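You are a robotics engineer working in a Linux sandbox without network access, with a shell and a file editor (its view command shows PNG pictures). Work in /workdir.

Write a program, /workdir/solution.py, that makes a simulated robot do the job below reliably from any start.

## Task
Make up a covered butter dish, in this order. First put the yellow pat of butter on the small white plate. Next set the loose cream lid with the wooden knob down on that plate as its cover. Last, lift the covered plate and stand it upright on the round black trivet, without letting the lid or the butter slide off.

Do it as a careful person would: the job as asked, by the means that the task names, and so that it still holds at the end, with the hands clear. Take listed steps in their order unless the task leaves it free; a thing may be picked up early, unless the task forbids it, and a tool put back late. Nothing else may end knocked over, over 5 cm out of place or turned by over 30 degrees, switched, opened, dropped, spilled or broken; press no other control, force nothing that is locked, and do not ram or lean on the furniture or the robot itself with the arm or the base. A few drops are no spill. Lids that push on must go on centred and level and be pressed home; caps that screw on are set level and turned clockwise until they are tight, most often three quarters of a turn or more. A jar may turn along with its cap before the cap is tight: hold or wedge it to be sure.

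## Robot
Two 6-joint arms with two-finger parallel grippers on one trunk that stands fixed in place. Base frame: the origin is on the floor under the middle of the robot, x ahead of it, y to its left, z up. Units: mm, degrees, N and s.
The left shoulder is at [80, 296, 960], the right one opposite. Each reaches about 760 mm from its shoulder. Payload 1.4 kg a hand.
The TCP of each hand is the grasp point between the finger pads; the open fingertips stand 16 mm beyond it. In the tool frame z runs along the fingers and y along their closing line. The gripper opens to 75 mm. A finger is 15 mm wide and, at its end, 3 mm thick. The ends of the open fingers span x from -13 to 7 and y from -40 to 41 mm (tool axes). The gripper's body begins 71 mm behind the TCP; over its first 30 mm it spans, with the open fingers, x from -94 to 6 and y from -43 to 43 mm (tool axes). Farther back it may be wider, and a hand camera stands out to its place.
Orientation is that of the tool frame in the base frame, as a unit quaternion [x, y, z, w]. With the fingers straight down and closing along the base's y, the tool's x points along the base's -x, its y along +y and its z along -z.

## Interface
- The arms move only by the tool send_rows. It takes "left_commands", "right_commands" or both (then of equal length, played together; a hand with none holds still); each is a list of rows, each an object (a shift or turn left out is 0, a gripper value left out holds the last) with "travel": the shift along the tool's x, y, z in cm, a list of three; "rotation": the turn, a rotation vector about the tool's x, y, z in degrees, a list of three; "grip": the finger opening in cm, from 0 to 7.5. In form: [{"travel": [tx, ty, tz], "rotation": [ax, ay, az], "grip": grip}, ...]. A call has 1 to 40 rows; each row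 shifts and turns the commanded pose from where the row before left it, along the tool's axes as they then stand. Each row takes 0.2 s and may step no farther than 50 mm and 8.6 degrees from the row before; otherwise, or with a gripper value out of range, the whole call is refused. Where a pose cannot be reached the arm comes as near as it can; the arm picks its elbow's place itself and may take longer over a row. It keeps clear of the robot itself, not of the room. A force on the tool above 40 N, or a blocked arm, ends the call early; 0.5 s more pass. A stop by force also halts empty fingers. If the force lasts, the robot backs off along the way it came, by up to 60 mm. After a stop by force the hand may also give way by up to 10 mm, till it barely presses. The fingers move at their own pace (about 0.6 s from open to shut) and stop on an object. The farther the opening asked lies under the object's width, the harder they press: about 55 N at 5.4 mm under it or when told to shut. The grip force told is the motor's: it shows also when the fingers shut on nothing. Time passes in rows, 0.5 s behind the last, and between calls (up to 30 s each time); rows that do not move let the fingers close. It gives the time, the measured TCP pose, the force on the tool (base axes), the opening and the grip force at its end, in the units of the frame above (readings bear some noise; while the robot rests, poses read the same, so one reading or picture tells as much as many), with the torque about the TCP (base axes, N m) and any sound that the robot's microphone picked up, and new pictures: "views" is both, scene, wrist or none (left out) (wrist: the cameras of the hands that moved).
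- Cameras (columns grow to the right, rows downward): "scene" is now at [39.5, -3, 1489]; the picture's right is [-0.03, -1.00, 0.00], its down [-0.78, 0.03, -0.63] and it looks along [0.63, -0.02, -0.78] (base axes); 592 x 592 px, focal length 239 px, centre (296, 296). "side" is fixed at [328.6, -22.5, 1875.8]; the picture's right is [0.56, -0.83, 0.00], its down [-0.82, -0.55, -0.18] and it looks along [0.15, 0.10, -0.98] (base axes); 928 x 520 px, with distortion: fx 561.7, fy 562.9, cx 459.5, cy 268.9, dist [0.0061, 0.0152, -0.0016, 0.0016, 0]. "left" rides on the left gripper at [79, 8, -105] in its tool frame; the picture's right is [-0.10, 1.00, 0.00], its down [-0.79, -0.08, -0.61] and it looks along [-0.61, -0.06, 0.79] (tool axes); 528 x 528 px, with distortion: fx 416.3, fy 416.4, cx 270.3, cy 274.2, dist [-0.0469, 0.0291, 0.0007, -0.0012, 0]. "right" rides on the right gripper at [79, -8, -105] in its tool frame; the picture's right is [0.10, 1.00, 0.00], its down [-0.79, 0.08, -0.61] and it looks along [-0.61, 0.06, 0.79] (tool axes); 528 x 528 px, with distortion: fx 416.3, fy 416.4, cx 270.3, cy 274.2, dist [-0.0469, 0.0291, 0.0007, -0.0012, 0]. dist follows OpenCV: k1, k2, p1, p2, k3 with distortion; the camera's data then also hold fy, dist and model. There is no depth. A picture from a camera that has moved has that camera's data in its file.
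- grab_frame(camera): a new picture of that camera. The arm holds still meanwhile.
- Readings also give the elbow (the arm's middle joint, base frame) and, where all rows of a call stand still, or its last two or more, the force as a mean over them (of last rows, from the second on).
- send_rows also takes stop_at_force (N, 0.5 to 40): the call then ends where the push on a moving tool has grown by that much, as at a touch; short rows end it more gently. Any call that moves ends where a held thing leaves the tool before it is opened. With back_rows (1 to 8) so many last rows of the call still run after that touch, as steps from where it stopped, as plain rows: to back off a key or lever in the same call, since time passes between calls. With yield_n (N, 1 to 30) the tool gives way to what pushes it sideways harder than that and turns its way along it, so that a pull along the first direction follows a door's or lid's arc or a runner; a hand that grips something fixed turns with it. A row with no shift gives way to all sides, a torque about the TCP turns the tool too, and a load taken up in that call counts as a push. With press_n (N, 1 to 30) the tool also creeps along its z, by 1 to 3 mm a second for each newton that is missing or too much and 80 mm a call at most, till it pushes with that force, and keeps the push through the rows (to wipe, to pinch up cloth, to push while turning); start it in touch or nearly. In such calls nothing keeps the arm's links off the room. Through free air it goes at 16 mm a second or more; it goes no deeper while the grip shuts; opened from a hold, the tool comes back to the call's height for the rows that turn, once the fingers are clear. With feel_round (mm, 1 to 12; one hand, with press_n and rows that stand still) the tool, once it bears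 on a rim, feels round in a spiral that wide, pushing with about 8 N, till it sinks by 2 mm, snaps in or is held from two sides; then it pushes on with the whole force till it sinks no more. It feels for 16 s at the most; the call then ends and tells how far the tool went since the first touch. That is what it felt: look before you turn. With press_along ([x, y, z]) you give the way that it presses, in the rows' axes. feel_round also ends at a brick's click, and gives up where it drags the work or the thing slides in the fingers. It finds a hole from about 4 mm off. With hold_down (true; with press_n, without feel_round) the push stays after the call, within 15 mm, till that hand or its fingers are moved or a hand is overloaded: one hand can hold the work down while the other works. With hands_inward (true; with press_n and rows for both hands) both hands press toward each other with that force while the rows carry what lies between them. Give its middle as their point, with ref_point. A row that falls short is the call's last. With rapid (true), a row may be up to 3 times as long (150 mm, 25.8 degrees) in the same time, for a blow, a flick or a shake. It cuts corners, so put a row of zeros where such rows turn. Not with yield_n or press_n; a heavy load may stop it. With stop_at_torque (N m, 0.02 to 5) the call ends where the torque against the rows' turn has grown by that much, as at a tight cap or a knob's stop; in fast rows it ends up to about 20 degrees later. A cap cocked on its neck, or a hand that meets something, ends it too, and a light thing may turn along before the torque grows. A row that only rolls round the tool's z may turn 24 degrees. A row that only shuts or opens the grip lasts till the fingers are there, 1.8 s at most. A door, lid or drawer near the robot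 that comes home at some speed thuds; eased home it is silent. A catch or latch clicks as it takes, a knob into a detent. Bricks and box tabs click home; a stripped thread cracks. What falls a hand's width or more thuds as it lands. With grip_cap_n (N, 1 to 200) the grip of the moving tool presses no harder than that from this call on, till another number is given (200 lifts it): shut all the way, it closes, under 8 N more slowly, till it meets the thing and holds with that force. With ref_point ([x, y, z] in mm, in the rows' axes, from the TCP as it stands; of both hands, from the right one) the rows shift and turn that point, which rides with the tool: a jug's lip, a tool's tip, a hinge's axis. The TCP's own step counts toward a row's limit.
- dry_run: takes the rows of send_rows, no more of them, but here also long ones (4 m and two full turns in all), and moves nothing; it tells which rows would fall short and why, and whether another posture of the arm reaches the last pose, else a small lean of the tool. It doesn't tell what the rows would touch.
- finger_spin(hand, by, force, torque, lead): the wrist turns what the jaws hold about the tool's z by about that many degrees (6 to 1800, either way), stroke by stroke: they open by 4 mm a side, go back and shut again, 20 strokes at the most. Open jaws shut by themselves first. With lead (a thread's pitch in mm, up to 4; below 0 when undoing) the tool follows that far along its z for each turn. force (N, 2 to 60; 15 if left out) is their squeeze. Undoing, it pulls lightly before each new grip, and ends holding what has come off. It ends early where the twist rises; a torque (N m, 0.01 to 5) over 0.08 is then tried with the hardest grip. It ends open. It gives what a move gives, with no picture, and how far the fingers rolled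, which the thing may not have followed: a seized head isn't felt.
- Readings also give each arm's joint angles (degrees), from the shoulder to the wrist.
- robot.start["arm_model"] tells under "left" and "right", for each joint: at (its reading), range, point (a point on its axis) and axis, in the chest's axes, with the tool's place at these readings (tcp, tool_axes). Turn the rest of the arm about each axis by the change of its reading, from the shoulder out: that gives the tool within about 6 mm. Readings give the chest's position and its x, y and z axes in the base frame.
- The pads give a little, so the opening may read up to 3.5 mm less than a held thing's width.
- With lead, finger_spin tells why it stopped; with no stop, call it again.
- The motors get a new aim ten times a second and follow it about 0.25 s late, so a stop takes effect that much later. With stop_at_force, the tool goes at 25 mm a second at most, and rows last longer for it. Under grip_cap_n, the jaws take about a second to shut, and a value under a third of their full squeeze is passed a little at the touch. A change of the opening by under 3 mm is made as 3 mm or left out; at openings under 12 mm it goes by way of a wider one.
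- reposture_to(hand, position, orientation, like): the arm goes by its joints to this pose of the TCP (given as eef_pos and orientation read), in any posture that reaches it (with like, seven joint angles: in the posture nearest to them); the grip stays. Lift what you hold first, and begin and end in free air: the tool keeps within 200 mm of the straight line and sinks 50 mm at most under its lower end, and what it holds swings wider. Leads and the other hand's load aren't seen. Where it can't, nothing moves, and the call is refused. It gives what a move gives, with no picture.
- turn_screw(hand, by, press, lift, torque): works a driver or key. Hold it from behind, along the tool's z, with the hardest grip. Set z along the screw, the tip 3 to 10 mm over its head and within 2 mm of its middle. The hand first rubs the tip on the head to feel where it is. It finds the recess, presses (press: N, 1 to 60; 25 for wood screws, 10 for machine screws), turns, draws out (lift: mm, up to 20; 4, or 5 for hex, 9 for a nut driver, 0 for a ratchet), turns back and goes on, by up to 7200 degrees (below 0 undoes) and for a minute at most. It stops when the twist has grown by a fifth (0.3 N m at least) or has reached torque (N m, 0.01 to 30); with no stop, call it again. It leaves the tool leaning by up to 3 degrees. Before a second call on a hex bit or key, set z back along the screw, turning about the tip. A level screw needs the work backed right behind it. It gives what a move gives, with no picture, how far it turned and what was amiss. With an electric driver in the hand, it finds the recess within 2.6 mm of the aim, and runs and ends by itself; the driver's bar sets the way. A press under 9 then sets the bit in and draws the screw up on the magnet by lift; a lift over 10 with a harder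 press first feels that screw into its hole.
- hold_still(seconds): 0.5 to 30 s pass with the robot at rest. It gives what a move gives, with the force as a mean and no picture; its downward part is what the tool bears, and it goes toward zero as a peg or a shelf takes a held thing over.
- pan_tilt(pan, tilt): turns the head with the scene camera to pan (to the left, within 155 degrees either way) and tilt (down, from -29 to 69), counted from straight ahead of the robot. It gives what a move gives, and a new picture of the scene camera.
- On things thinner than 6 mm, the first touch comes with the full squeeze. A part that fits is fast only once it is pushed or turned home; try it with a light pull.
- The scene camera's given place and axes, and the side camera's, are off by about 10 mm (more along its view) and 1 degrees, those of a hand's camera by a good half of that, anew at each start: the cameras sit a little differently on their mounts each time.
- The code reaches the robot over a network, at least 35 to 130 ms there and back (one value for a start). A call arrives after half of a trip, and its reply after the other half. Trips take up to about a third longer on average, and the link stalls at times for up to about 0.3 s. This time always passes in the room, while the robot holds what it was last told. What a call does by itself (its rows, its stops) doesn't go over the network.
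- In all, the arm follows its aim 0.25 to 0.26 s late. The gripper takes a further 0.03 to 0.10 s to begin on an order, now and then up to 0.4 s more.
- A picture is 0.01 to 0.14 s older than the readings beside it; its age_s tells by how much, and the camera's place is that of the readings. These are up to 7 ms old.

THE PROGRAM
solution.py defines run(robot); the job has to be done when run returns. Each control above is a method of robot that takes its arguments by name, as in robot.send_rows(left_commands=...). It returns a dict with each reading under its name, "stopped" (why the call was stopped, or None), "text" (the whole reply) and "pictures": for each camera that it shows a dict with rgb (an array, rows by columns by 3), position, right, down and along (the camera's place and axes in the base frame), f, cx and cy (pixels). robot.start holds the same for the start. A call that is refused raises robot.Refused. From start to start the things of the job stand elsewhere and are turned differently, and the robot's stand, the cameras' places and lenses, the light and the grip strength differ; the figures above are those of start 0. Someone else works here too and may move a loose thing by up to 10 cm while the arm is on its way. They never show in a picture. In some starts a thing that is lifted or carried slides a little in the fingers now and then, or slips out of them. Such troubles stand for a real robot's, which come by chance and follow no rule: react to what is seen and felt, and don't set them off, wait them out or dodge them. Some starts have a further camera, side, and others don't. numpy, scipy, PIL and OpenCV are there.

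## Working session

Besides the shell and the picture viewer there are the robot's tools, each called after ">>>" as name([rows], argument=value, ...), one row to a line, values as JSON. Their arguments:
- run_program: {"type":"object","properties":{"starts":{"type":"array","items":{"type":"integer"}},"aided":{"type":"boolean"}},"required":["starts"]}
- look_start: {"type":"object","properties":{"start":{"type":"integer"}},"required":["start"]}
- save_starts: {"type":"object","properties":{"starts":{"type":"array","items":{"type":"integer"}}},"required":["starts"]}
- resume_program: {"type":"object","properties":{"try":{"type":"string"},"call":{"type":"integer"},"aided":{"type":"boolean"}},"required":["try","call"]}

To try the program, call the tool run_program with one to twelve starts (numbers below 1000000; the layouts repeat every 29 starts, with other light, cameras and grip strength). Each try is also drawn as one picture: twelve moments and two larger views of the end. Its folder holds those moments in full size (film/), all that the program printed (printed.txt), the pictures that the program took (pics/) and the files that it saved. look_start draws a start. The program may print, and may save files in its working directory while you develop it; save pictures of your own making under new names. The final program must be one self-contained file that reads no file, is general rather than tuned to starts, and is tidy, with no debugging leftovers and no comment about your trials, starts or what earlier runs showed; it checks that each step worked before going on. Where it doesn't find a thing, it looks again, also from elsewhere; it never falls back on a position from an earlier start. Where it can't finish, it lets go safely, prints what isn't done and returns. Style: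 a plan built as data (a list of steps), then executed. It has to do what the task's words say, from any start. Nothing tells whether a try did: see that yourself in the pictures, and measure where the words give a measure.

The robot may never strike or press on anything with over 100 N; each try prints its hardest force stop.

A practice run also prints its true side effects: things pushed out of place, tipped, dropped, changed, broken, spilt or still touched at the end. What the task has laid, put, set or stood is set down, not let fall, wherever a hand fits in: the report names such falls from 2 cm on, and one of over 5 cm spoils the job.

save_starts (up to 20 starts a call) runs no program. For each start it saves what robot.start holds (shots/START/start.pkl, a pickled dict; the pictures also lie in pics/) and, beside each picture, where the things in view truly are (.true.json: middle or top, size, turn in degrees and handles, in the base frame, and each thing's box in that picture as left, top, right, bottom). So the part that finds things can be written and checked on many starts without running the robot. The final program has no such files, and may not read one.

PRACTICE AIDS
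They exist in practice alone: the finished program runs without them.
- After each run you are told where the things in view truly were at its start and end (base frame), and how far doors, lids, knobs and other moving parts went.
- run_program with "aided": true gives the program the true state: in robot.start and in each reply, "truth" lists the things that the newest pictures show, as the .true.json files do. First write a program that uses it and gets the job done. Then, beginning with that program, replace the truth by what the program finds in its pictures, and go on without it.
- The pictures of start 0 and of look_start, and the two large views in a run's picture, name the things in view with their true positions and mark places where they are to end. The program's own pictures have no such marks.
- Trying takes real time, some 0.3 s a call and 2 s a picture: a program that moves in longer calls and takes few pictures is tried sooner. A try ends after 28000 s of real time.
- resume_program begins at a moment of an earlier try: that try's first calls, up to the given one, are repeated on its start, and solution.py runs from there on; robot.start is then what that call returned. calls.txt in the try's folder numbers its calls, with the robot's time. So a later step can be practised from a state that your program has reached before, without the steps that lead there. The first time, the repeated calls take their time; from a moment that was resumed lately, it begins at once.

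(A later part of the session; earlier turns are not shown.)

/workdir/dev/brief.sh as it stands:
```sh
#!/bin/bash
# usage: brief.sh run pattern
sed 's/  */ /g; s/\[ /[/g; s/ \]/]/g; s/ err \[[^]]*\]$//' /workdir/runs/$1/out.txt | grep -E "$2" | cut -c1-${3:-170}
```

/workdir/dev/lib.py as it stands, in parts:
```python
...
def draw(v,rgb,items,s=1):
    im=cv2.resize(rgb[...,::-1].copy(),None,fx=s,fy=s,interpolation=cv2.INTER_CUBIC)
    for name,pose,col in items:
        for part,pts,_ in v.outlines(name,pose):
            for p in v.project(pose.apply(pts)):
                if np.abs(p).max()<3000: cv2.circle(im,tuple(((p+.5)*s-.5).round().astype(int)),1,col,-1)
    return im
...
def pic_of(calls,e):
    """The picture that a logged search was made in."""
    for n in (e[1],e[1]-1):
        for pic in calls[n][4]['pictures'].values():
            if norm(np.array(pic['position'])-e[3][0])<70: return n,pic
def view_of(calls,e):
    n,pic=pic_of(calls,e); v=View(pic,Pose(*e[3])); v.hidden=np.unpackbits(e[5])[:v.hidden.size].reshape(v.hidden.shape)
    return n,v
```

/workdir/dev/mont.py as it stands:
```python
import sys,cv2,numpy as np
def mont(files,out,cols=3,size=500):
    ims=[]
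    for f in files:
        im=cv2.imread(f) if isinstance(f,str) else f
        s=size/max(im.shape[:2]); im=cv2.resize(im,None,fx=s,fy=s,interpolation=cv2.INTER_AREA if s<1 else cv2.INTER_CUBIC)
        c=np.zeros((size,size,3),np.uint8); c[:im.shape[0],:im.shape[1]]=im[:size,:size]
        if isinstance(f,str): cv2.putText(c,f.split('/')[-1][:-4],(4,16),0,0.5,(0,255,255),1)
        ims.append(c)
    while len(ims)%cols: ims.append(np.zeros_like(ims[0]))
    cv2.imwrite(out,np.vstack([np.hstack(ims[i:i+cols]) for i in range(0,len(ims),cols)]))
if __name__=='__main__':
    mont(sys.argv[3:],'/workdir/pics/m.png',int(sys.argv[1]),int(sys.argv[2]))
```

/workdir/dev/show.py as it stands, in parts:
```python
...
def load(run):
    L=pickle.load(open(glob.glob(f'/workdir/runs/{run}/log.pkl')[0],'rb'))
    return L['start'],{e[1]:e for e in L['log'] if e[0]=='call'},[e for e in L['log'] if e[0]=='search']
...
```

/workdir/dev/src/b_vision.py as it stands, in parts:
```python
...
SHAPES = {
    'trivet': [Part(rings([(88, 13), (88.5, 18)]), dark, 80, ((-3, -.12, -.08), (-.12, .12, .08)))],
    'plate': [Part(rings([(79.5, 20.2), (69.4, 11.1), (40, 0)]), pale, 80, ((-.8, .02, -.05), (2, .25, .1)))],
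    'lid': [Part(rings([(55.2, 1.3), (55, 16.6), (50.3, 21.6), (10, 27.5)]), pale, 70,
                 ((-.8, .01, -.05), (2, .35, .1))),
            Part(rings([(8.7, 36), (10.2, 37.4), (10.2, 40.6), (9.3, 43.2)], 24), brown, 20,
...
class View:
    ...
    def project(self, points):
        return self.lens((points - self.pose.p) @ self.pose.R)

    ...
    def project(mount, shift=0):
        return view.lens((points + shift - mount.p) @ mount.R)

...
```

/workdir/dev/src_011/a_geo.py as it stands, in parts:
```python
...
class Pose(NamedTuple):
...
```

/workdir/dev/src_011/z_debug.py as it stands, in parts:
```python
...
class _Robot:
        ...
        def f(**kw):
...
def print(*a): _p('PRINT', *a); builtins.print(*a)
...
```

View /workdir/pics/m.png

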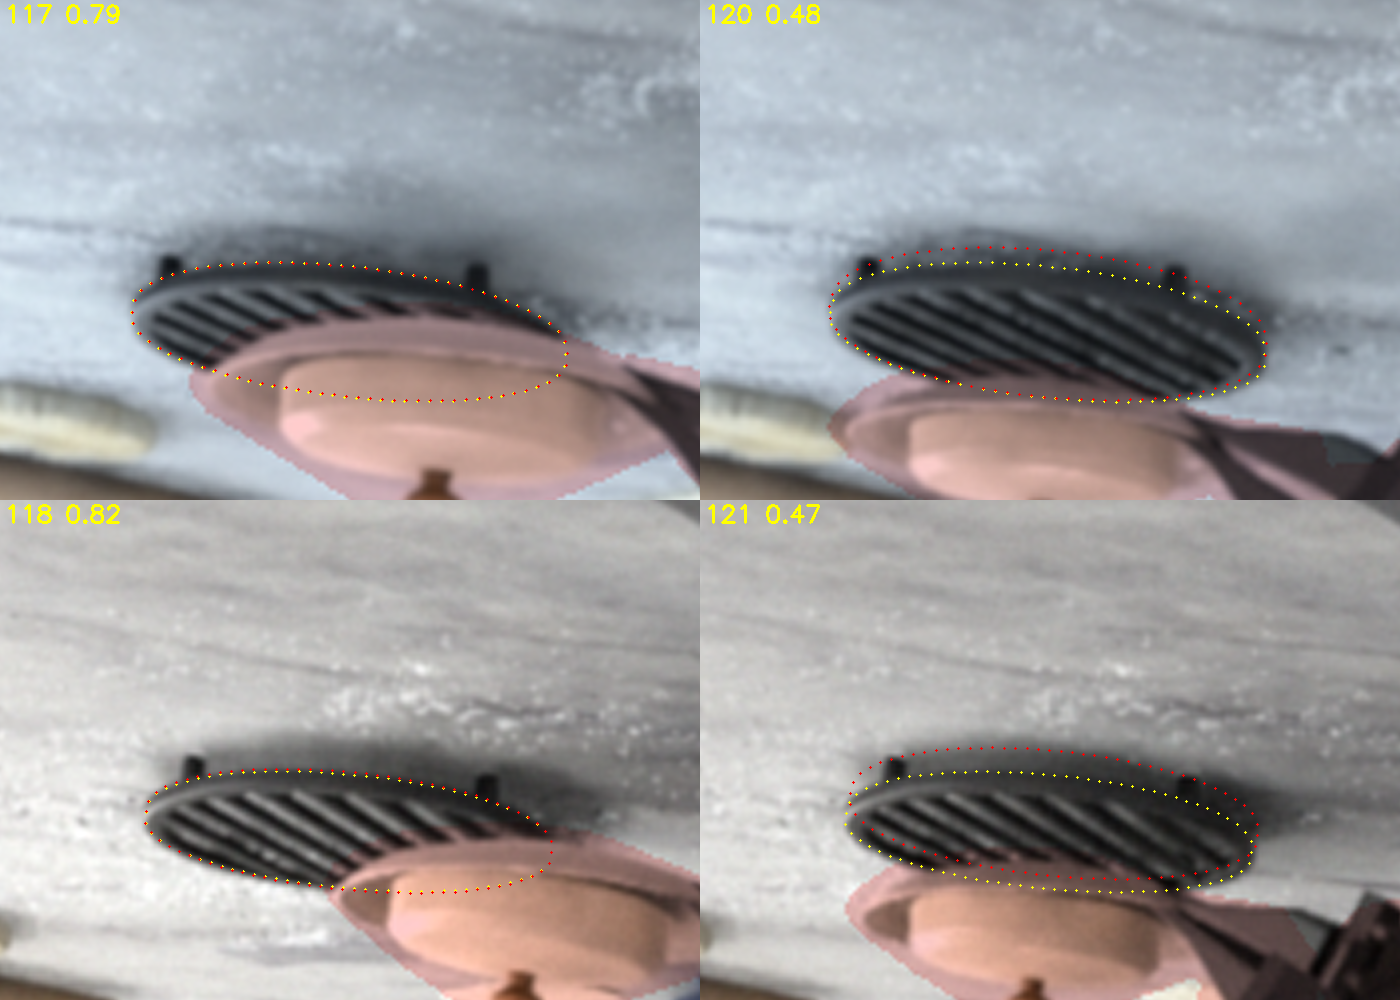

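```bash
cd /workdir/dev; ./brief.sh 012_start1 '.' 160 | grep -v ' fit ' | grep -B7 -A22 '!!' | head -80; echo ......;  ./brief.sh 012_start3 '.' 160 | grep -v ' fit ' | grep -B6 -A16 '!!' | head -40
```

```text
58 move l [471 178 974] by [0 -1 2] err [1.1 0.5 -1.2] 0.3 F [2. -0.8 0.6] w 46.0 m70
59 note lid 0.82 [489.1 172.4 911.3] inn [0.4 0.1 0.9] 0.2 -true [0.1 2.4 1.3]
60 move l [481 175 962] by [8 0 -10] err [-0.4 -0.9 -0.4] 0.3 F [-3.9 0.7 -0.9] w 46.0 m70
61 move l [484 174 956] by [4 1 -5] err [-0.8 0.4 -1.] 0.2 F [-4.2 0.7 -1.6] w 46.0 m70
62 note lid 0.78 [489.5 172.5 911.2] inn [0.4 0.3 0.2] 0.2 -true [0.5 2.5 1.2]
63 grip (0, 35) 20.5 30.4 t 97.3
63 == carry []
64 !! [('stopped', 'stopped in row 6 (left hand): the held thing left the tool; the commanded pose is now the measured one')]
64 move l [487 173 997] by [0 0 39] err [2. 0.4 -7.4] 0.2 F [0.1 -0.9 0.2] w 0.0 m62
PRINT Setback: the left arm was stopped: stopped in row 6 (left hand): the held thing left the tool; the commanded pose is now the measured one
65 == release []
66 grip (16.0,) 16.1 0.0 t 102.5
67 move l [469 178 1018] by [-20 0 28] err [-0.4 0.4 -2.3] 0.3 F [-0.4 0.4 -2.5] w 16.1 m62
68 move l [427 191 1094] by [-44 0 78] err [1.3 1.2 -0.5] 0.2 F [-3.6 -0. -5.4] w 16.1 m52
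69 note lid 0.84 [489.6 172.7 910.9] inn [-7.1 3.2 -0.9] 0.2 -true [0.6 2.7 0.9]
69 note plate 0.75 [460.2 -20.2 910.7] inn [-0.2 1.1 -0.5] 0.2 -true [-0.8 2.8 0.7]
69 == survey []
70 move l [238 460 1030] by [38 329 -63] err [-0.2 0.8 2.1] 0.7 F [2.6 -1.1 2.4] w 16.1 m42
71 move r [238 -461 1030] by [157 -195 -80] err [-0.3 0.9 -1.3] 0.6 F [-0.1 1.4 -1.] w 74.5 m43
72 note trivet 0.89 [751.2 -28.8 910.6] inn [-4.5 1.4 3.] 0.3 -true [-4.8 1.2 0.6]
72 note plate 0.90 [460.3 -20.6 910.6] inn [-1.5 -0.6 2.6] 0.4 -true [-0.7 2.4 0.6]
72 note lid 0.85 [489.3 171.8 910.6] inn [0.6 -0.2 -1.6] 1.3 -true [0.3 1.8 0.6]
72 note butter 0.67 [465.1 -26.5 916.6] inn [6.1 0.6 -9.1] 0.1 -true [-0.9 2.5 0.6]
72 grasp left [484.7 173.1 955.8] lean 35 skew 0 m70 clear 72 cpu 0.1
72 == take ['cover the plate with the lid']
72 grasp left [484.7 173.1 955.8] lean 35 skew 0 m70 clear 72 cpu 0.1
73 grip (75,) 74.5 0.1 t 120.0
74 move r [250 -212 1110] by [115 220 81] err [0.4 -2.4 -0.2] 1.4 F [-0.1 -1.9 1.] w 74.5 m58
75 note trivet 0.82 [751.4 -28.7 910.6] inn [-0.1 -0.2 0.8] 0.1 -true [-4.6 1.3 0.6]
75 note lid 0.82 [488.2 171.8 910.7] inn [-2.1 0.1 -0.6] 0.2 -true [-0.8 1.8 0.7]
--
86 note lid 0.82 [489.4 170.2 910.4] inn [0.6 0.3 0.9] 0.1 -true [0.4 0.2 0.4]
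87 move l [481 173 961] by [8 0 -12] err [-0.9 0.3 1.1] 0.3 F [-4.8 -1.4 0.4] w 46.0 m70
88 move l [485 172 956] by [5 0 -7] err [1. -0.7 1.7] 0.4 F [-3.3 0.3 0.] w 46.0 m70
89 move l [485 172 956] by [-1 1 -2] err [0.9 0. 1.2] 0.3 F [0.5 0.1 1.2] w 46.0 m70
90 note lid 0.79 [489.5 170.5 910.3] inn [0.2 0.5 -0.3] 0.1 -true [0.5 0.5 0.3]
91 grip (0, 35) 20.5 30.7 t 142.6
91 == carry []
92 !! [('stopped', 'stopped in row 6 (left hand): the held thing left the tool; the commanded pose is now the measured one')]
92 move l [485 172 998] by [0 0 41] err [3.7 0.1 -9.3] 1.1 F [0.4 0.1 0.2] w 0.0 m61
PRINT Setback: the left arm was stopped: stopped in row 6 (left hand): the held thing left the tool; the commanded pose is now the measured one
93 == release []
94 grip (16.0,) 16.1 0.0 t 148.2
95 move l [470 177 1017] by [-21 0 28] err [0.1 0.2 -2.6] 0.5 F [0.1 0. -3.2] w 16.1 m63
96 move l [427 190 1092] by [-45 0 78] err [-0.8 -0.5 0.9] 0.2 F [0.1 -0.3 -2.4] w 16.1 m53
97 note lid 0.84 [491.6 169.1 910.2] inn [-2.2 -0.7 -0.5] 0.2 -true [-0.4 1.1 0.2]
97 note plate 0.81 [459.8 -21.2 910.1] inn [-2. -0.7 -0.4] 0.4 -true [-1.2 1.8 0.1]
97 == survey []
98 move l [238 460 1030] by [41 327 -63] err [-0.2 0.6 1.8] 0.5 F [3.8 -1.9 3.9] w 16.1 m42
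99 move r [238 -461 1030] by [155 -193 -79] err [-0.9 1.7 -1.] 0.6 F [-4.2 2.1 -3.6] w 74.5 m43
100 note trivet 0.89 [751.6 -29.6 910.1] inn [-4.5 0.7 3.2] 0.4 -true [-4.4 0.4 0.1]
100 note plate 0.90 [460.4 -21.2 910.] inn [-1. -0.1 2.8] 0.4 -true [-0.6 1.8 0.]
100 note lid 0.86 [492.2 169.7 910.] inn [1. 0.7 -1.7] 1.3 -true [0.2 1.7 0.]
100 note butter 0.66 [464.9 -26.8 916.] inn [6. 0.2 -8.9] 0.1 -true [-1.1 2.2 0.]
100 grasp left [487.6 171.1 955.2] lean 35 skew 0 m69 clear 72 cpu 0.1
100 == take ['cover the plate with the lid']
100 grasp left [487.6 171.1 955.2] lean 35 skew 0 m69 clear 72 cpu 0.1
101 grip (75,) 74.5 0.1 t 165.2
102 move r [251 -212 1110] by [114 219 81] err [-0.5 -0.6 0.1] 0.8 F [1.5 -0.4 3.1] w 74.5 m58
103 note trivet 0.80 [751.8 -30.1 910.] inn [0.3 -0.9 0.9] 0.1 -true [-4.2 -0.1 0.]
103 note lid 0.81 [491.8 169.7 910.] inn [-1.1 -0.3 0.1] 0.3 -true [-0.2 1.7 0.]
......
54 note lid 0.85 [483.5 277.5 907.5] inn [-0.5 0.3 -0.1] 0.3 -true [-10.5 7.5 -2.5]
55 move l [478 278 960] by [4 1 -14] err [0.1 0.3 1.2] 0.1 F [0. -0.1 2.5] w 45.9 m53
56 move l [480 278 954] by [2 0 -8] err [-0.4 -0.4 -0.8] 0.2 F [1.3 0.2 2.4] w 45.9 m54
57 note lid 0.83 [482.7 277.6 907.6] inn [-0.8 -0.2 -0.9] 0.1 -true [-11.3 7.6 -2.4]
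58 grip (0, 35) 20.4 32.0 t 88.6
58 == carry []
59 !! [('stopped', 'stopped in row 9 (left hand): the held thing left the tool; the commanded pose is now the measured one')]
59 move l [479 278 994] by [0 0 43] err [2.7 1.6 2.5] 0.5 F [0.4 0.5 0.8] w 0.0 m44
PRINT Setback: the left arm was stopped: stopped in row 9 (left hand): the held thing left the tool; the commanded pose is now the measured one
60 == release []
61 grip (16.0,) 15.9 0.0 t 94.6
62 move l [470 280 1030] by [-12 0 33] err [-0.2 0.5 -4.2] 0.4 F [0.3 -1.1 -1.9] w 15.9 m37
63 move l [467 280 1059] by [-3 -1 34] err [-0.8 -0.6 4.6] 0.6 F [-7.5 0.8 -4.4] w 15.9 m25
64 note lid 0.86 [483.5 283.9 907.3] inn [-0.8 5.6 0.6] 0.6 -true [-9.5 4.9 -2.7]
64 == survey []
65 move l [239 460 1030] by [-46 287 -33] err [-1.7 -1.3 -0.1] 0.4 F [3.3 -1.2 2.1] w 15.9 m43
66 move r [239 -461 1030] by [184 -248 -82] err [-1.3 0.8 -0.5] 0.3 F [-1.4 1.1 0.] w 74.7 m42
67 note trivet 0.88 [801.9 117.7 907.3] inn [-9. -1.1 6.8] 0.2 -true [-9.1 12.7 -2.7]
67 note plate 0.90 [435.4 81.2 907.3] inn [-1.2 -1. 1.6] 0.4 -true [-4.6 4.2 -2.7]
67 note lid 0.86 [483.9 284.2 907.2] inn [0.6 0.6 0.3] 0.5 -true [-9.1 5.2 -2.8]
67 note butter 0.75 [435.8 83.7 913.2] inn [1.6 0.6 -2.8] 0.1 -true [-4.2 3.7 -2.8]
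67 grasp left [480.6 284.3 953.4] lean 20 skew 0 m54 clear 92 cpu 0.0
67 == take ['cover the plate with the lid']
```

```bash
cd /workdir/runs; grep -H '!!' 0*/out.txt | cut -c1-150; grep -c 'grip (0, 35)' 01*/out.txt | tr '\n' ' '; cd ../dev; python - <<'E'
from show import *
for run,ns in (('012_start1',(62,63,64,65,69,90,91,92,97)),('012_start3',(57,58,59,64))):
    st,calls,S=load(run)
    for n in ns:
        c=calls[n]; t=[x for x in c[4].get('truth') or [] if x['name']=='lid']
        print(run,n,c[2],len(c[3].get('left_commands',[])),c[4].get('time_s'),c[4].get('left_opening'),c[4].get('left_gripper_force'),{k:v for k,v in c[4].items() if 'sound' in k},[(x['centre'],x.get('yaw'),x.get('tilt')) for x in t])
E
./brief.sh 012_start1 '^1(1[5-9]|2[0-9]) ' 150 | grep -v ' fit '| head -14; python show.py 3 500 012_start1 62 90 012_start3 57
```

```text
009_start2/out.txt:61    !! [('stopped', 'stopped in row 8 (left hand): the held thing left the tool; the commanded pose is now the measured one')]
009_start2/out.txt:299    !! [('stopped', 'stopped in row 8 (left hand): the held thing left the tool; the commanded pose is now the measured one')]
012_start1/out.txt:64    !! [('stopped', 'stopped in row 6 (left hand): the held thing left the tool; the commanded pose is now the measured one')]
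012_start1/out.txt:92    !! [('stopped', 'stopped in row 6 (left hand): the held thing left the tool; the commanded pose is now the measured one')]
012_start3/out.txt:59    !! [('stopped', 'stopped in row 9 (left hand): the held thing left the tool; the commanded pose is now the measured one')]
010_start10/out.txt:0 010_start14/out.txt:0 010_start17/out.txt:0 010_start2/out.txt:0 010_start5/out.txt:0 010_start8/out.txt:0 011_start10/out.txt:1 011_start14/out.txt:1 011_start17/out.txt:2 011_start2/out.txt:1 011_start5/out.txt:1 011_start8/out.txt:1 012_start0/out.txt:7 012_start1/out.txt:3 012_start14/out.txt:1 012_start17/out.txt:1 012_start3/out.txt:2 012_start4/out.txt:1 012_start6/out.txt:1 012_start7/out.txt:1 012_start1 62 grab_frame 0 None None None {} [([489.0, 170.0, 932.0], -90.0, 0)]
012_start1 63 send_rows 7 97.3 20.5 30.4 {} [([489.0, 170.0, 932.0], -90.0, 0)]
012_start1 64 send_rows 8 99.6 0.0 39.0 {} [([489.0, 170.0, 932.0], -90.0, 0)]
012_start1 65 send_rows 6 101.4 0.0 39.0 {} [([489.0, 170.0, 932.0], -90.0, 0)]
012_start1 69 grab_frame 0 None None None {} [([489.0, 170.0, 932.0], -90.0, 0)]
012_start1 90 grab_frame 0 None None None {} [([489.0, 170.0, 932.0], -90.0, 0)]
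012_start1 91 send_rows 7 142.6 20.5 30.7 {} [([489.0, 169.0, 932.0], -90.0, 0)]
012_start1 92 send_rows 8 145.2 0.0 39.6 {} [([492.0, 168.0, 932.0], -90.0, 0)]
012_start1 97 grab_frame 0 None None None {} [([492.0, 168.0, 932.0], -90.0, 0)]
012_start3 57 grab_frame 0 None None None {} [([494.0, 270.0, 932.0], -90.0, 0)]
012_start3 58 send_rows 7 88.6 20.4 32.0 {} [([494.0, 270.0, 932.0], -90.0, 0)]
012_start3 59 send_rows 9 91.6 0.0 43.4 {} [([493.0, 279.0, 932.0], -89.0, 0)]
012_start3 64 grab_frame 0 None None None {} [([493.0, 279.0, 932.0], -89.0, 0)]
115 move l [485 173 961] by [8 0 -11] err [-0.8 0.5 0.4] 0.1 F [-4.8 0.1 -0.3] w 46.0 m69
116 move l [488 171 955] by [5 -1 -6] err [-1.2 -0.3 -0.8] 0.4 F [-4.1 0. -1.1] w 46.0 m69
117 note lid 0.80 [493. 169.6 909.9] inn [-0.2 -0.5 -0.1] 0.1 -true [1. 1.6 -0.1]
118 grip (0, 35) 20.5 30.1 t 186.8
118 == carry []
119 move l [489 171 995] by [0 0 40] err [0.2 0.3 -2.] 0.5 F [-0.7 -0. -2.7] w 20.5 m61
121 note plate 0.80 [460.6 -21.3 909.8] inn [-0.5 -0.4 0.7] 0.3 -true [-0.4 1.7 -0.2]
121 hold [22.4 -0.2 39.3] up [-32.9 0. -46.9] at [492.9 170.1 948.2] tilt 0.5 (1) -true [0.9 1.1 0.2] True
122 move l [484 77 994] by [39 -86 1] err [-1. 0.2 3.5] 0.4 F [-5.8 1.2 -3.1] w 20.5 m51
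124 held 0.87 inn [-1.5 0.2 -1.2] shift [-0.5 0.1 -0.8]
124 note plate 0.81 [460.7 -21.7 909.8] inn [-0.6 -0.9 0.8] 0.1 -true [-0.3 1.3 -0.2]
124 hold [22.4 -0.1 39.2] up [-32.9 -0.1 -46.9] at [486. 76.1 952.] tilt 0.2 (0) -true [-0. 0.1 -0.] True
125 move l [458 -19 996] by [41 -91 -1] err [0.2 0.1 0.3] 0.2 F [-6.1 -0.1 -2.7] w 20.5 m39
127 note plate 0.77 [460.4 -21.8 909.7] inn [-0.8 -0.4 0.6] 0.2 -true [-0.6 1.2 -0.3]
```

View /workdir/pics/m.png

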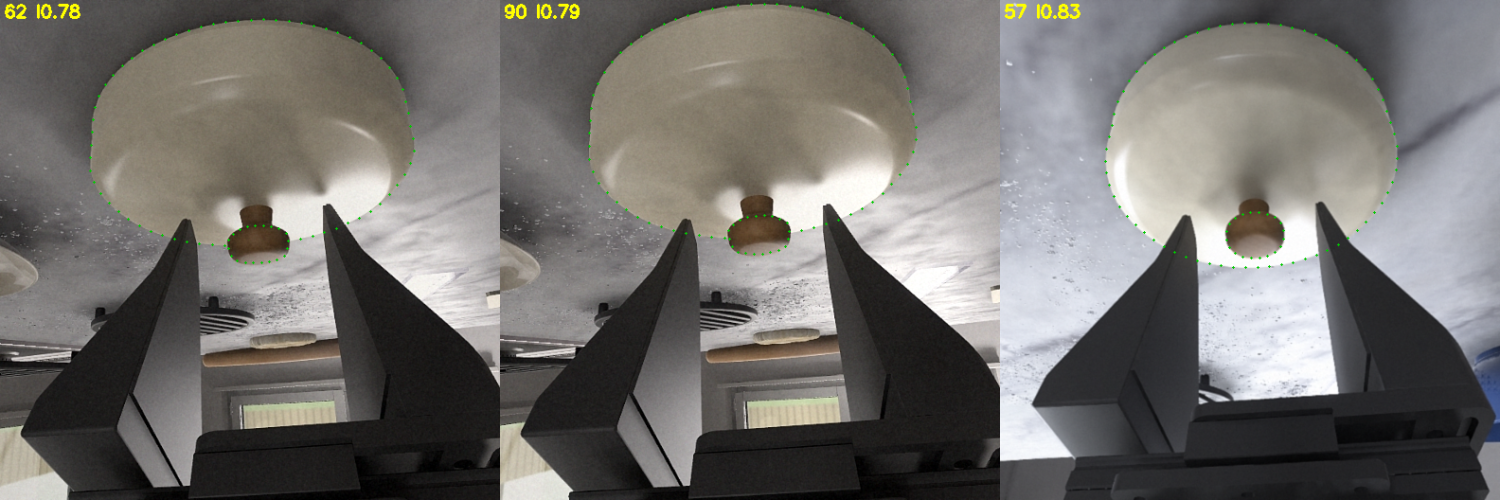

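```bash
cd /workdir/dev; ./brief.sh 012_start0 '== take|PRINT' 100 | head -30;  ./brief.sh 012_start0 '.' 150 | awk '/PRINT/{f=1} f' | grep -E 'note|==|hold' | head -40
```

```text
5 == take ['put the butter on the plate']
47 == take ['cover the plate with the lid']
87 == take ['stand the covered plate on the trivet']
PRINT Setback: the trivet is not where it was
133 == take ['stand the covered plate on the trivet']
PRINT Setback: the trivet is not where it was
177 == take ['stand the covered plate on the trivet']
PRINT Setback: the trivet is not where it was
229 == take ['set the lid aside']
264 == take ['cover the plate with the lid']
306 == take ['set the lid aside']
336 == take ['cover the plate with the lid']
378 == take ['stand the covered plate on the trivet']
PRINT Setback: the trivet is not where it was
424 == take ['set the lid aside']
459 == take ['cover the plate with the lid']
PRINT Not done: stand the covered plate on the trivet
126 == release []
130 note lid 0.79 [441.6 -1.9 918.9] inn [0.8 2.4 -0.3] 0.5 -true [11.6 4.1 -5.1]
130 note plate 0.85 [440. -4.9 905.3] inn [1.1 2.1 -0.3] 0.2 -true [12. 3.1 -4.7]
130 note trivet 0.80 [770.7 31.4 905.3] inn [0.7 2.2 -1.] 0.3 -true [5.7 6.4 -4.7]
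130 == survey []
133 note trivet 0.94 [770.7 30.9 905.3] inn [0.1 -1. 0.2] 0.8 -true [5.7 5.9 -4.7]
133 note plate 0.90 [438.5 -5.4 905.2] inn [-2.1 0.5 1.1] 0.7 -true [10.5 2.6 -4.8]
133 note lid 0.88 [440.8 -3.9 918.8] inn [6.7 -1.4 -9.6] 1.3 -true [10.8 2.1 -4.2]
133 == take ['stand the covered plate on the trivet']
136 note lid 0.82 [440.4 -3.8 918.8] inn [-1.1 -0.6 0.4] 0.3 -true [10.4 2.2 -4.2]
136 note plate 0.85 [438.7 -5.6 905.2] inn [0.1 -1. 0.9] 0.2 -true [10.7 2.4 -4.8]
136 note lid 0.59 [429.8 -20.6 918.7] inn [-2.6 -4.6 -8.9] 0.8 -true [-0.2 -14.6 -4.3]
136 note trivet 0.80 [771.6 31.1 905.2] inn [0.9 -0.4 0.3] 0.3 -true [6.6 6.1 -4.8]
139 note lid 0.80 [439.5 -4.4 918.8] inn [9.3 16.2 0.9] 0.4 -true [10.5 1.6 -5.2]
139 note plate 0.86 [440.5 -3.9 905.] inn [-9. -17.9 -0.2] 0.6 -true [12.5 4.1 -5.]
143 note lid 0.75 [440.4 -2.5 918.8] inn [-0.8 -0.3 1.4] 0.1 -true [11.4 3.5 -5.2]
143 note plate 0.79 [439.8 -4.5 905.1] inn [-0.6 -1.2 -0.3] 0.4 -true [11.8 3.5 -4.9]
146 note lid 0.73 [440.1 -2. 918.8] inn [-0.6 0.3 0.5] 0.3 -true [11.1 4. -4.2]
146 note plate 0.78 [439.7 -4.8 905.1] inn [0.4 -0.8 -0.5] 0.4 -true [11.7 3.2 -4.9]
149 note lid 0.72 [440. -1.9 918.7] inn [0.1 -0.2 0.4] 0.4 -true [11. 4.1 -4.3]
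149 note plate 0.78 [439.3 -4.6 905.1] inn [-0.2 0. -0.3] 0.3 -true [11.3 3.4 -4.9]
152 note lid 0.70 [440.2 -1.4 918.8] inn [0.3 0.8 0.5] 0.1 -true [11.2 4.6 -5.2]
152 note plate 0.81 [439.5 -4.1 905.1] inn [1. 0. -0.9] 0.6 -true [11.5 3.9 -4.9]
153 == carry []
156 note trivet 0.82 [772. 34.2 905.1] inn [0.3 0.2 0.1] 0.2 -true [7. 9.2 -4.9]
156 hold [-3. -20.2 77.5] up [-1.1 -50.3 -27.5] at [436.8 -2.7 937.4] tilt 4.4 (4) -true [7.8 5.3 -6.6] True
159 note trivet 0.83 [772. 34.3 905.1] inn [-0.1 0.4 -0.] 0.3 -true [7. 9.3 -4.9]
159 hold [-3.1 -20.1 77.3] up [-1. -50.4 -27.3] at [542.4 -10.1 937.2] tilt 3.5 (3) -true [9.4 8.9 -6.8] True
162 note trivet 0.78 [771.4 35.1 905.2] inn [-0.4 0.4 -0.3] 0.3 -true [6.4 10.1 -4.8]
162 hold [-3.1 -20.3 78.1] up [-1. -50.3 -27.4] at [659.1 1.2 943.6] tilt 1.3 (1) -true [11.1 8.2 -3.4] True
165 hold [-3. -20.2 78.] up [-1. -50.4 -27.3] at [772.6 36.7 940.8] tilt 0.1 (1) -true [10.6 10.7 -4.2] False
170 == release []
174 note lid 0.79 [437.8 1.8 918.8] inn [0.5 1. -0.2] 0.4 -true [11.8 5.8 -4.2]
174 note plate 0.86 [437.1 -1.1 905.3] inn [1.7 0.4 -0.1] 0.3 -true [12.1 4.9 -4.7]
174 note trivet 0.80 [771.1 35.2 905.2] inn [-0.1 0.6 -1.2] 0.3 -true [6.1 10.2 -4.8]
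174 == survey []
177 note trivet 0.94 [771.1 34.7 905.2] inn [0. -0.9 0.4] 0.7 -true [6.1 9.7 -4.8]
177 note plate 0.89 [436.1 -1.1 905.2] inn [-1.2 0.5 -0.4] 0.7 -true [11.1 4.9 -4.8]
177 note lid 0.88 [437.7 0.6 918.8] inn [6.3 -1.3 -8.4] 1.0 -true [11.7 4.6 -4.2]
177 == take ['stand the covered plate on the trivet']
```

```bash
cd /workdir/dev; ./brief.sh 012_start0 '^(22[0-9]|29[0-9]|30[0-6]|42[0-4]) ' 150 | grep -E 'note|==|hold|fit (lid|plate) 96'
```

```text
222 == release []
226 note lid 0.80 [437.5 3.9 918.8] inn [1.1 2.4 -1.4] 0.5 -true [12.5 6.9 -4.2]
226 note plate 0.88 [437.3 1. 905.2] inn [2.2 2.2 0.2] 0.4 -true [13.3 6. -4.8]
226 note trivet 0.82 [772. 37.6 905.2] inn [0.1 0.7 -1.] 0.3 -true [7. 12.6 -4.8]
226 == survey []
229 fit lid 96 0.87 [443.5 2.7 909.5] tilt 1.6 -true [18.5 5.7 -14.5]
229 fit plate 96 0.88 [435.1 1.6 906.4] tilt 0.5 -true [11.1 6.6 -3.6]
229 note trivet 0.94 [771.9 37.3 905.2] inn [-0.5 -0.5 0.5] 0.7 -true [6.9 12.3 -4.8]
229 note plate 0.88 [436.1 1.2 905.1] inn [-2.2 1. 1.3] 0.5 -true [12.1 6.2 -4.9]
229 note lid 0.87 [437.1 2.9 918.7] inn [7. -0.8 -9.1] 1.5 -true [12.1 5.9 -5.3]
229 note butter 0.46 [748.9 618.3 905.1] inn [312.4 618.5 -6.] 0.3 -true [325.9 621.3 -10.9]
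229 == take ['set the lid aside']
290 note plate 0.79 [438. -0.2 905.2] inn [-0.9 -1.6 1.] 0.2 -true [14. 4.8 -4.8]
290 hold [18.7 -0. 41.1] up [-28.7 -0.4 -49.6] at [455.4 86.6 949.6] tilt 0.6 (0) -true [11.4 4.6 -4.4] True
293 note plate 0.80 [437.7 -0.4 905.2] inn [-1. -1.2 0.7] 0.1 -true [13.7 4.6 -4.8]
293 hold [18.8 0.1 40.9] up [-28.8 -0.3 -49.5] at [437.5 -0.9 944.9] tilt 0.6 (1) -true [12.5 4.1 -3.1] True
297 note plate 0.80 [437.6 -0.5 905.2] inn [-1. -1.2 0.9] 0.1 -true [13.6 4.5 -4.8]
297 hold [18.9 0.1 40.8] up [-28.9 -0.4 -49.5] at [438.1 -1.2 929.5] tilt 0.0 (0) -true [12.1 3.8 -3.5] True
299 == release []
303 note lid 0.79 [438.3 0.9 918.9] inn [1.7 1. 1.1] 0.4 -true [12.3 3.9 -5.1]
303 note lid 0.79 [438.2 1.2 918.8] inn [-0.1 0. 0.1] 0.3 -true [12.2 4.2 -5.2]
303 note plate 0.84 [437.4 -0.9 905.3] inn [-0.9 0.2 1.6] 0.9 -true [13.4 4.1 -4.7]
303 == survey []
306 fit lid 96 0.88 [444.4 0.8 910.3] tilt 1.3 -true [18.4 4.8 -13.7]
306 fit plate 96 0.89 [436. -0.1 906.2] tilt 0.5 -true [12. 4.9 -3.8]
306 note trivet 0.94 [772.9 34.7 905.3] inn [-1. 0.6 0.5] 0.6 -true [7.9 9.7 -4.7]
306 note plate 0.89 [436.9 -0.5 905.3] inn [-1.4 0.5 1.1] 0.5 -true [12.9 4.5 -4.7]
306 note lid 0.88 [438.6 0.8 918.9] inn [6. -0.7 -8.4] 1.3 -true [12.6 4.8 -5.1]
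306 note butter 0.46 [749.6 616.3 905.3] inn [313.8 614.6 -6.] 0.3 -true [326.6 620.3 -10.7]
306 == take ['set the lid aside']
421 note lid 0.80 [438. 4.4 919.] inn [0.8 2.5 2.2] 0.2 -true [14. 6.4 -5.]
421 note plate 0.86 [438. 2.5 905.4] inn [1.2 2.7 -0.4] 0.4 -true [15. 5.5 -4.6]
421 note trivet 0.81 [773.4 36.5 905.4] inn [0.5 2.2 -1.4] 0.3 -true [8.4 11.5 -4.6]
421 == survey []
424 fit lid 96 0.88 [442.4 2.3 911.7] tilt 1.2 -true [18.4 4.3 -12.3]
424 fit plate 96 0.89 [434.1 2.2 908.2] tilt 0.4 -true [11.1 5.2 -1.8]
424 note trivet 0.94 [773.3 35.8 905.4] inn [-0.5 -1.2 0.6] 0.6 -true [8.3 10.8 -4.6]
424 note plate 0.89 [436.3 2. 905.3] inn [-3.5 0.8 2.9] 0.4 -true [13.3 5. -4.7]
424 note lid 0.88 [437.5 2.6 918.9] inn [5.7 -0.8 -7.2] 1.2 -true [13.5 4.6 -5.1]
424 note butter 0.46 [749.9 615.5 905.3] inn [311.6 614.5 -6.1] 0.4 -true [327.9 618.5 -10.7]
424 == take ['set the lid aside']
```

```bash
cd /workdir/dev; python - <<'E'
from show import *
st,calls,S=load('012_start0')
e=[e for e in S if e[1]==229 and e[2]=='butter'][0]; n,v=view_of(calls,e); rgb=pic_of(calls,e)[1]['rgb']
im=draw(v,rgb,[(SHAPES['butter'],Pose(*e[4][0][0]),(0,0,255))],3); print(n,[f[1] for f in e[4]], v.project(e[4][0][0][0]))
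cv2.imwrite('/workdir/pics/m.png',im[300:1400])
E
grep -h 'fit butter [0-9][0-9][0-9]' /workdir/runs/01[12]*/out.txt | sed 's/  */ /g; s/\[ /[/g' | awk '{s=$5; t=($6=="COLOUR")?"C":"ok"; print t, s}' | sort | uniq -c | awk '{printf "%s:%s x%s  ", $2,$3,$1}'
```

```text
229 [np.float64(0.5088036500345758), np.float64(0.503937488745199), np.float64(0.4841599123080918)] [190.13 254.5 ]
C:0.42 x1  C:0.46 x4  C:0.47 x3  C:0.48 x3  C:0.49 x8  C:0.50 x4  C:0.51 x12  C:0.52 x4  C:0.54 x3  C:0.55 x4  C:0.56 x1  C:0.57 x2  C:0.58 x1  ok:0.58 x1  ok:0.65 x1  ok:0.66 x1  ok:0.67 x2  ok:0.68 x1  ok:0.70 x3  ok:0.72 x1  ok:0.73 x2  ok:0.75 x1  ok:0.76 x2  ok:0.77 x2  ok:0.78 x2  ok:0.79 x3  ok:0.80 x3  ok:0.81 x4  ok:0.82 x3  ok:0.83 x3  
```

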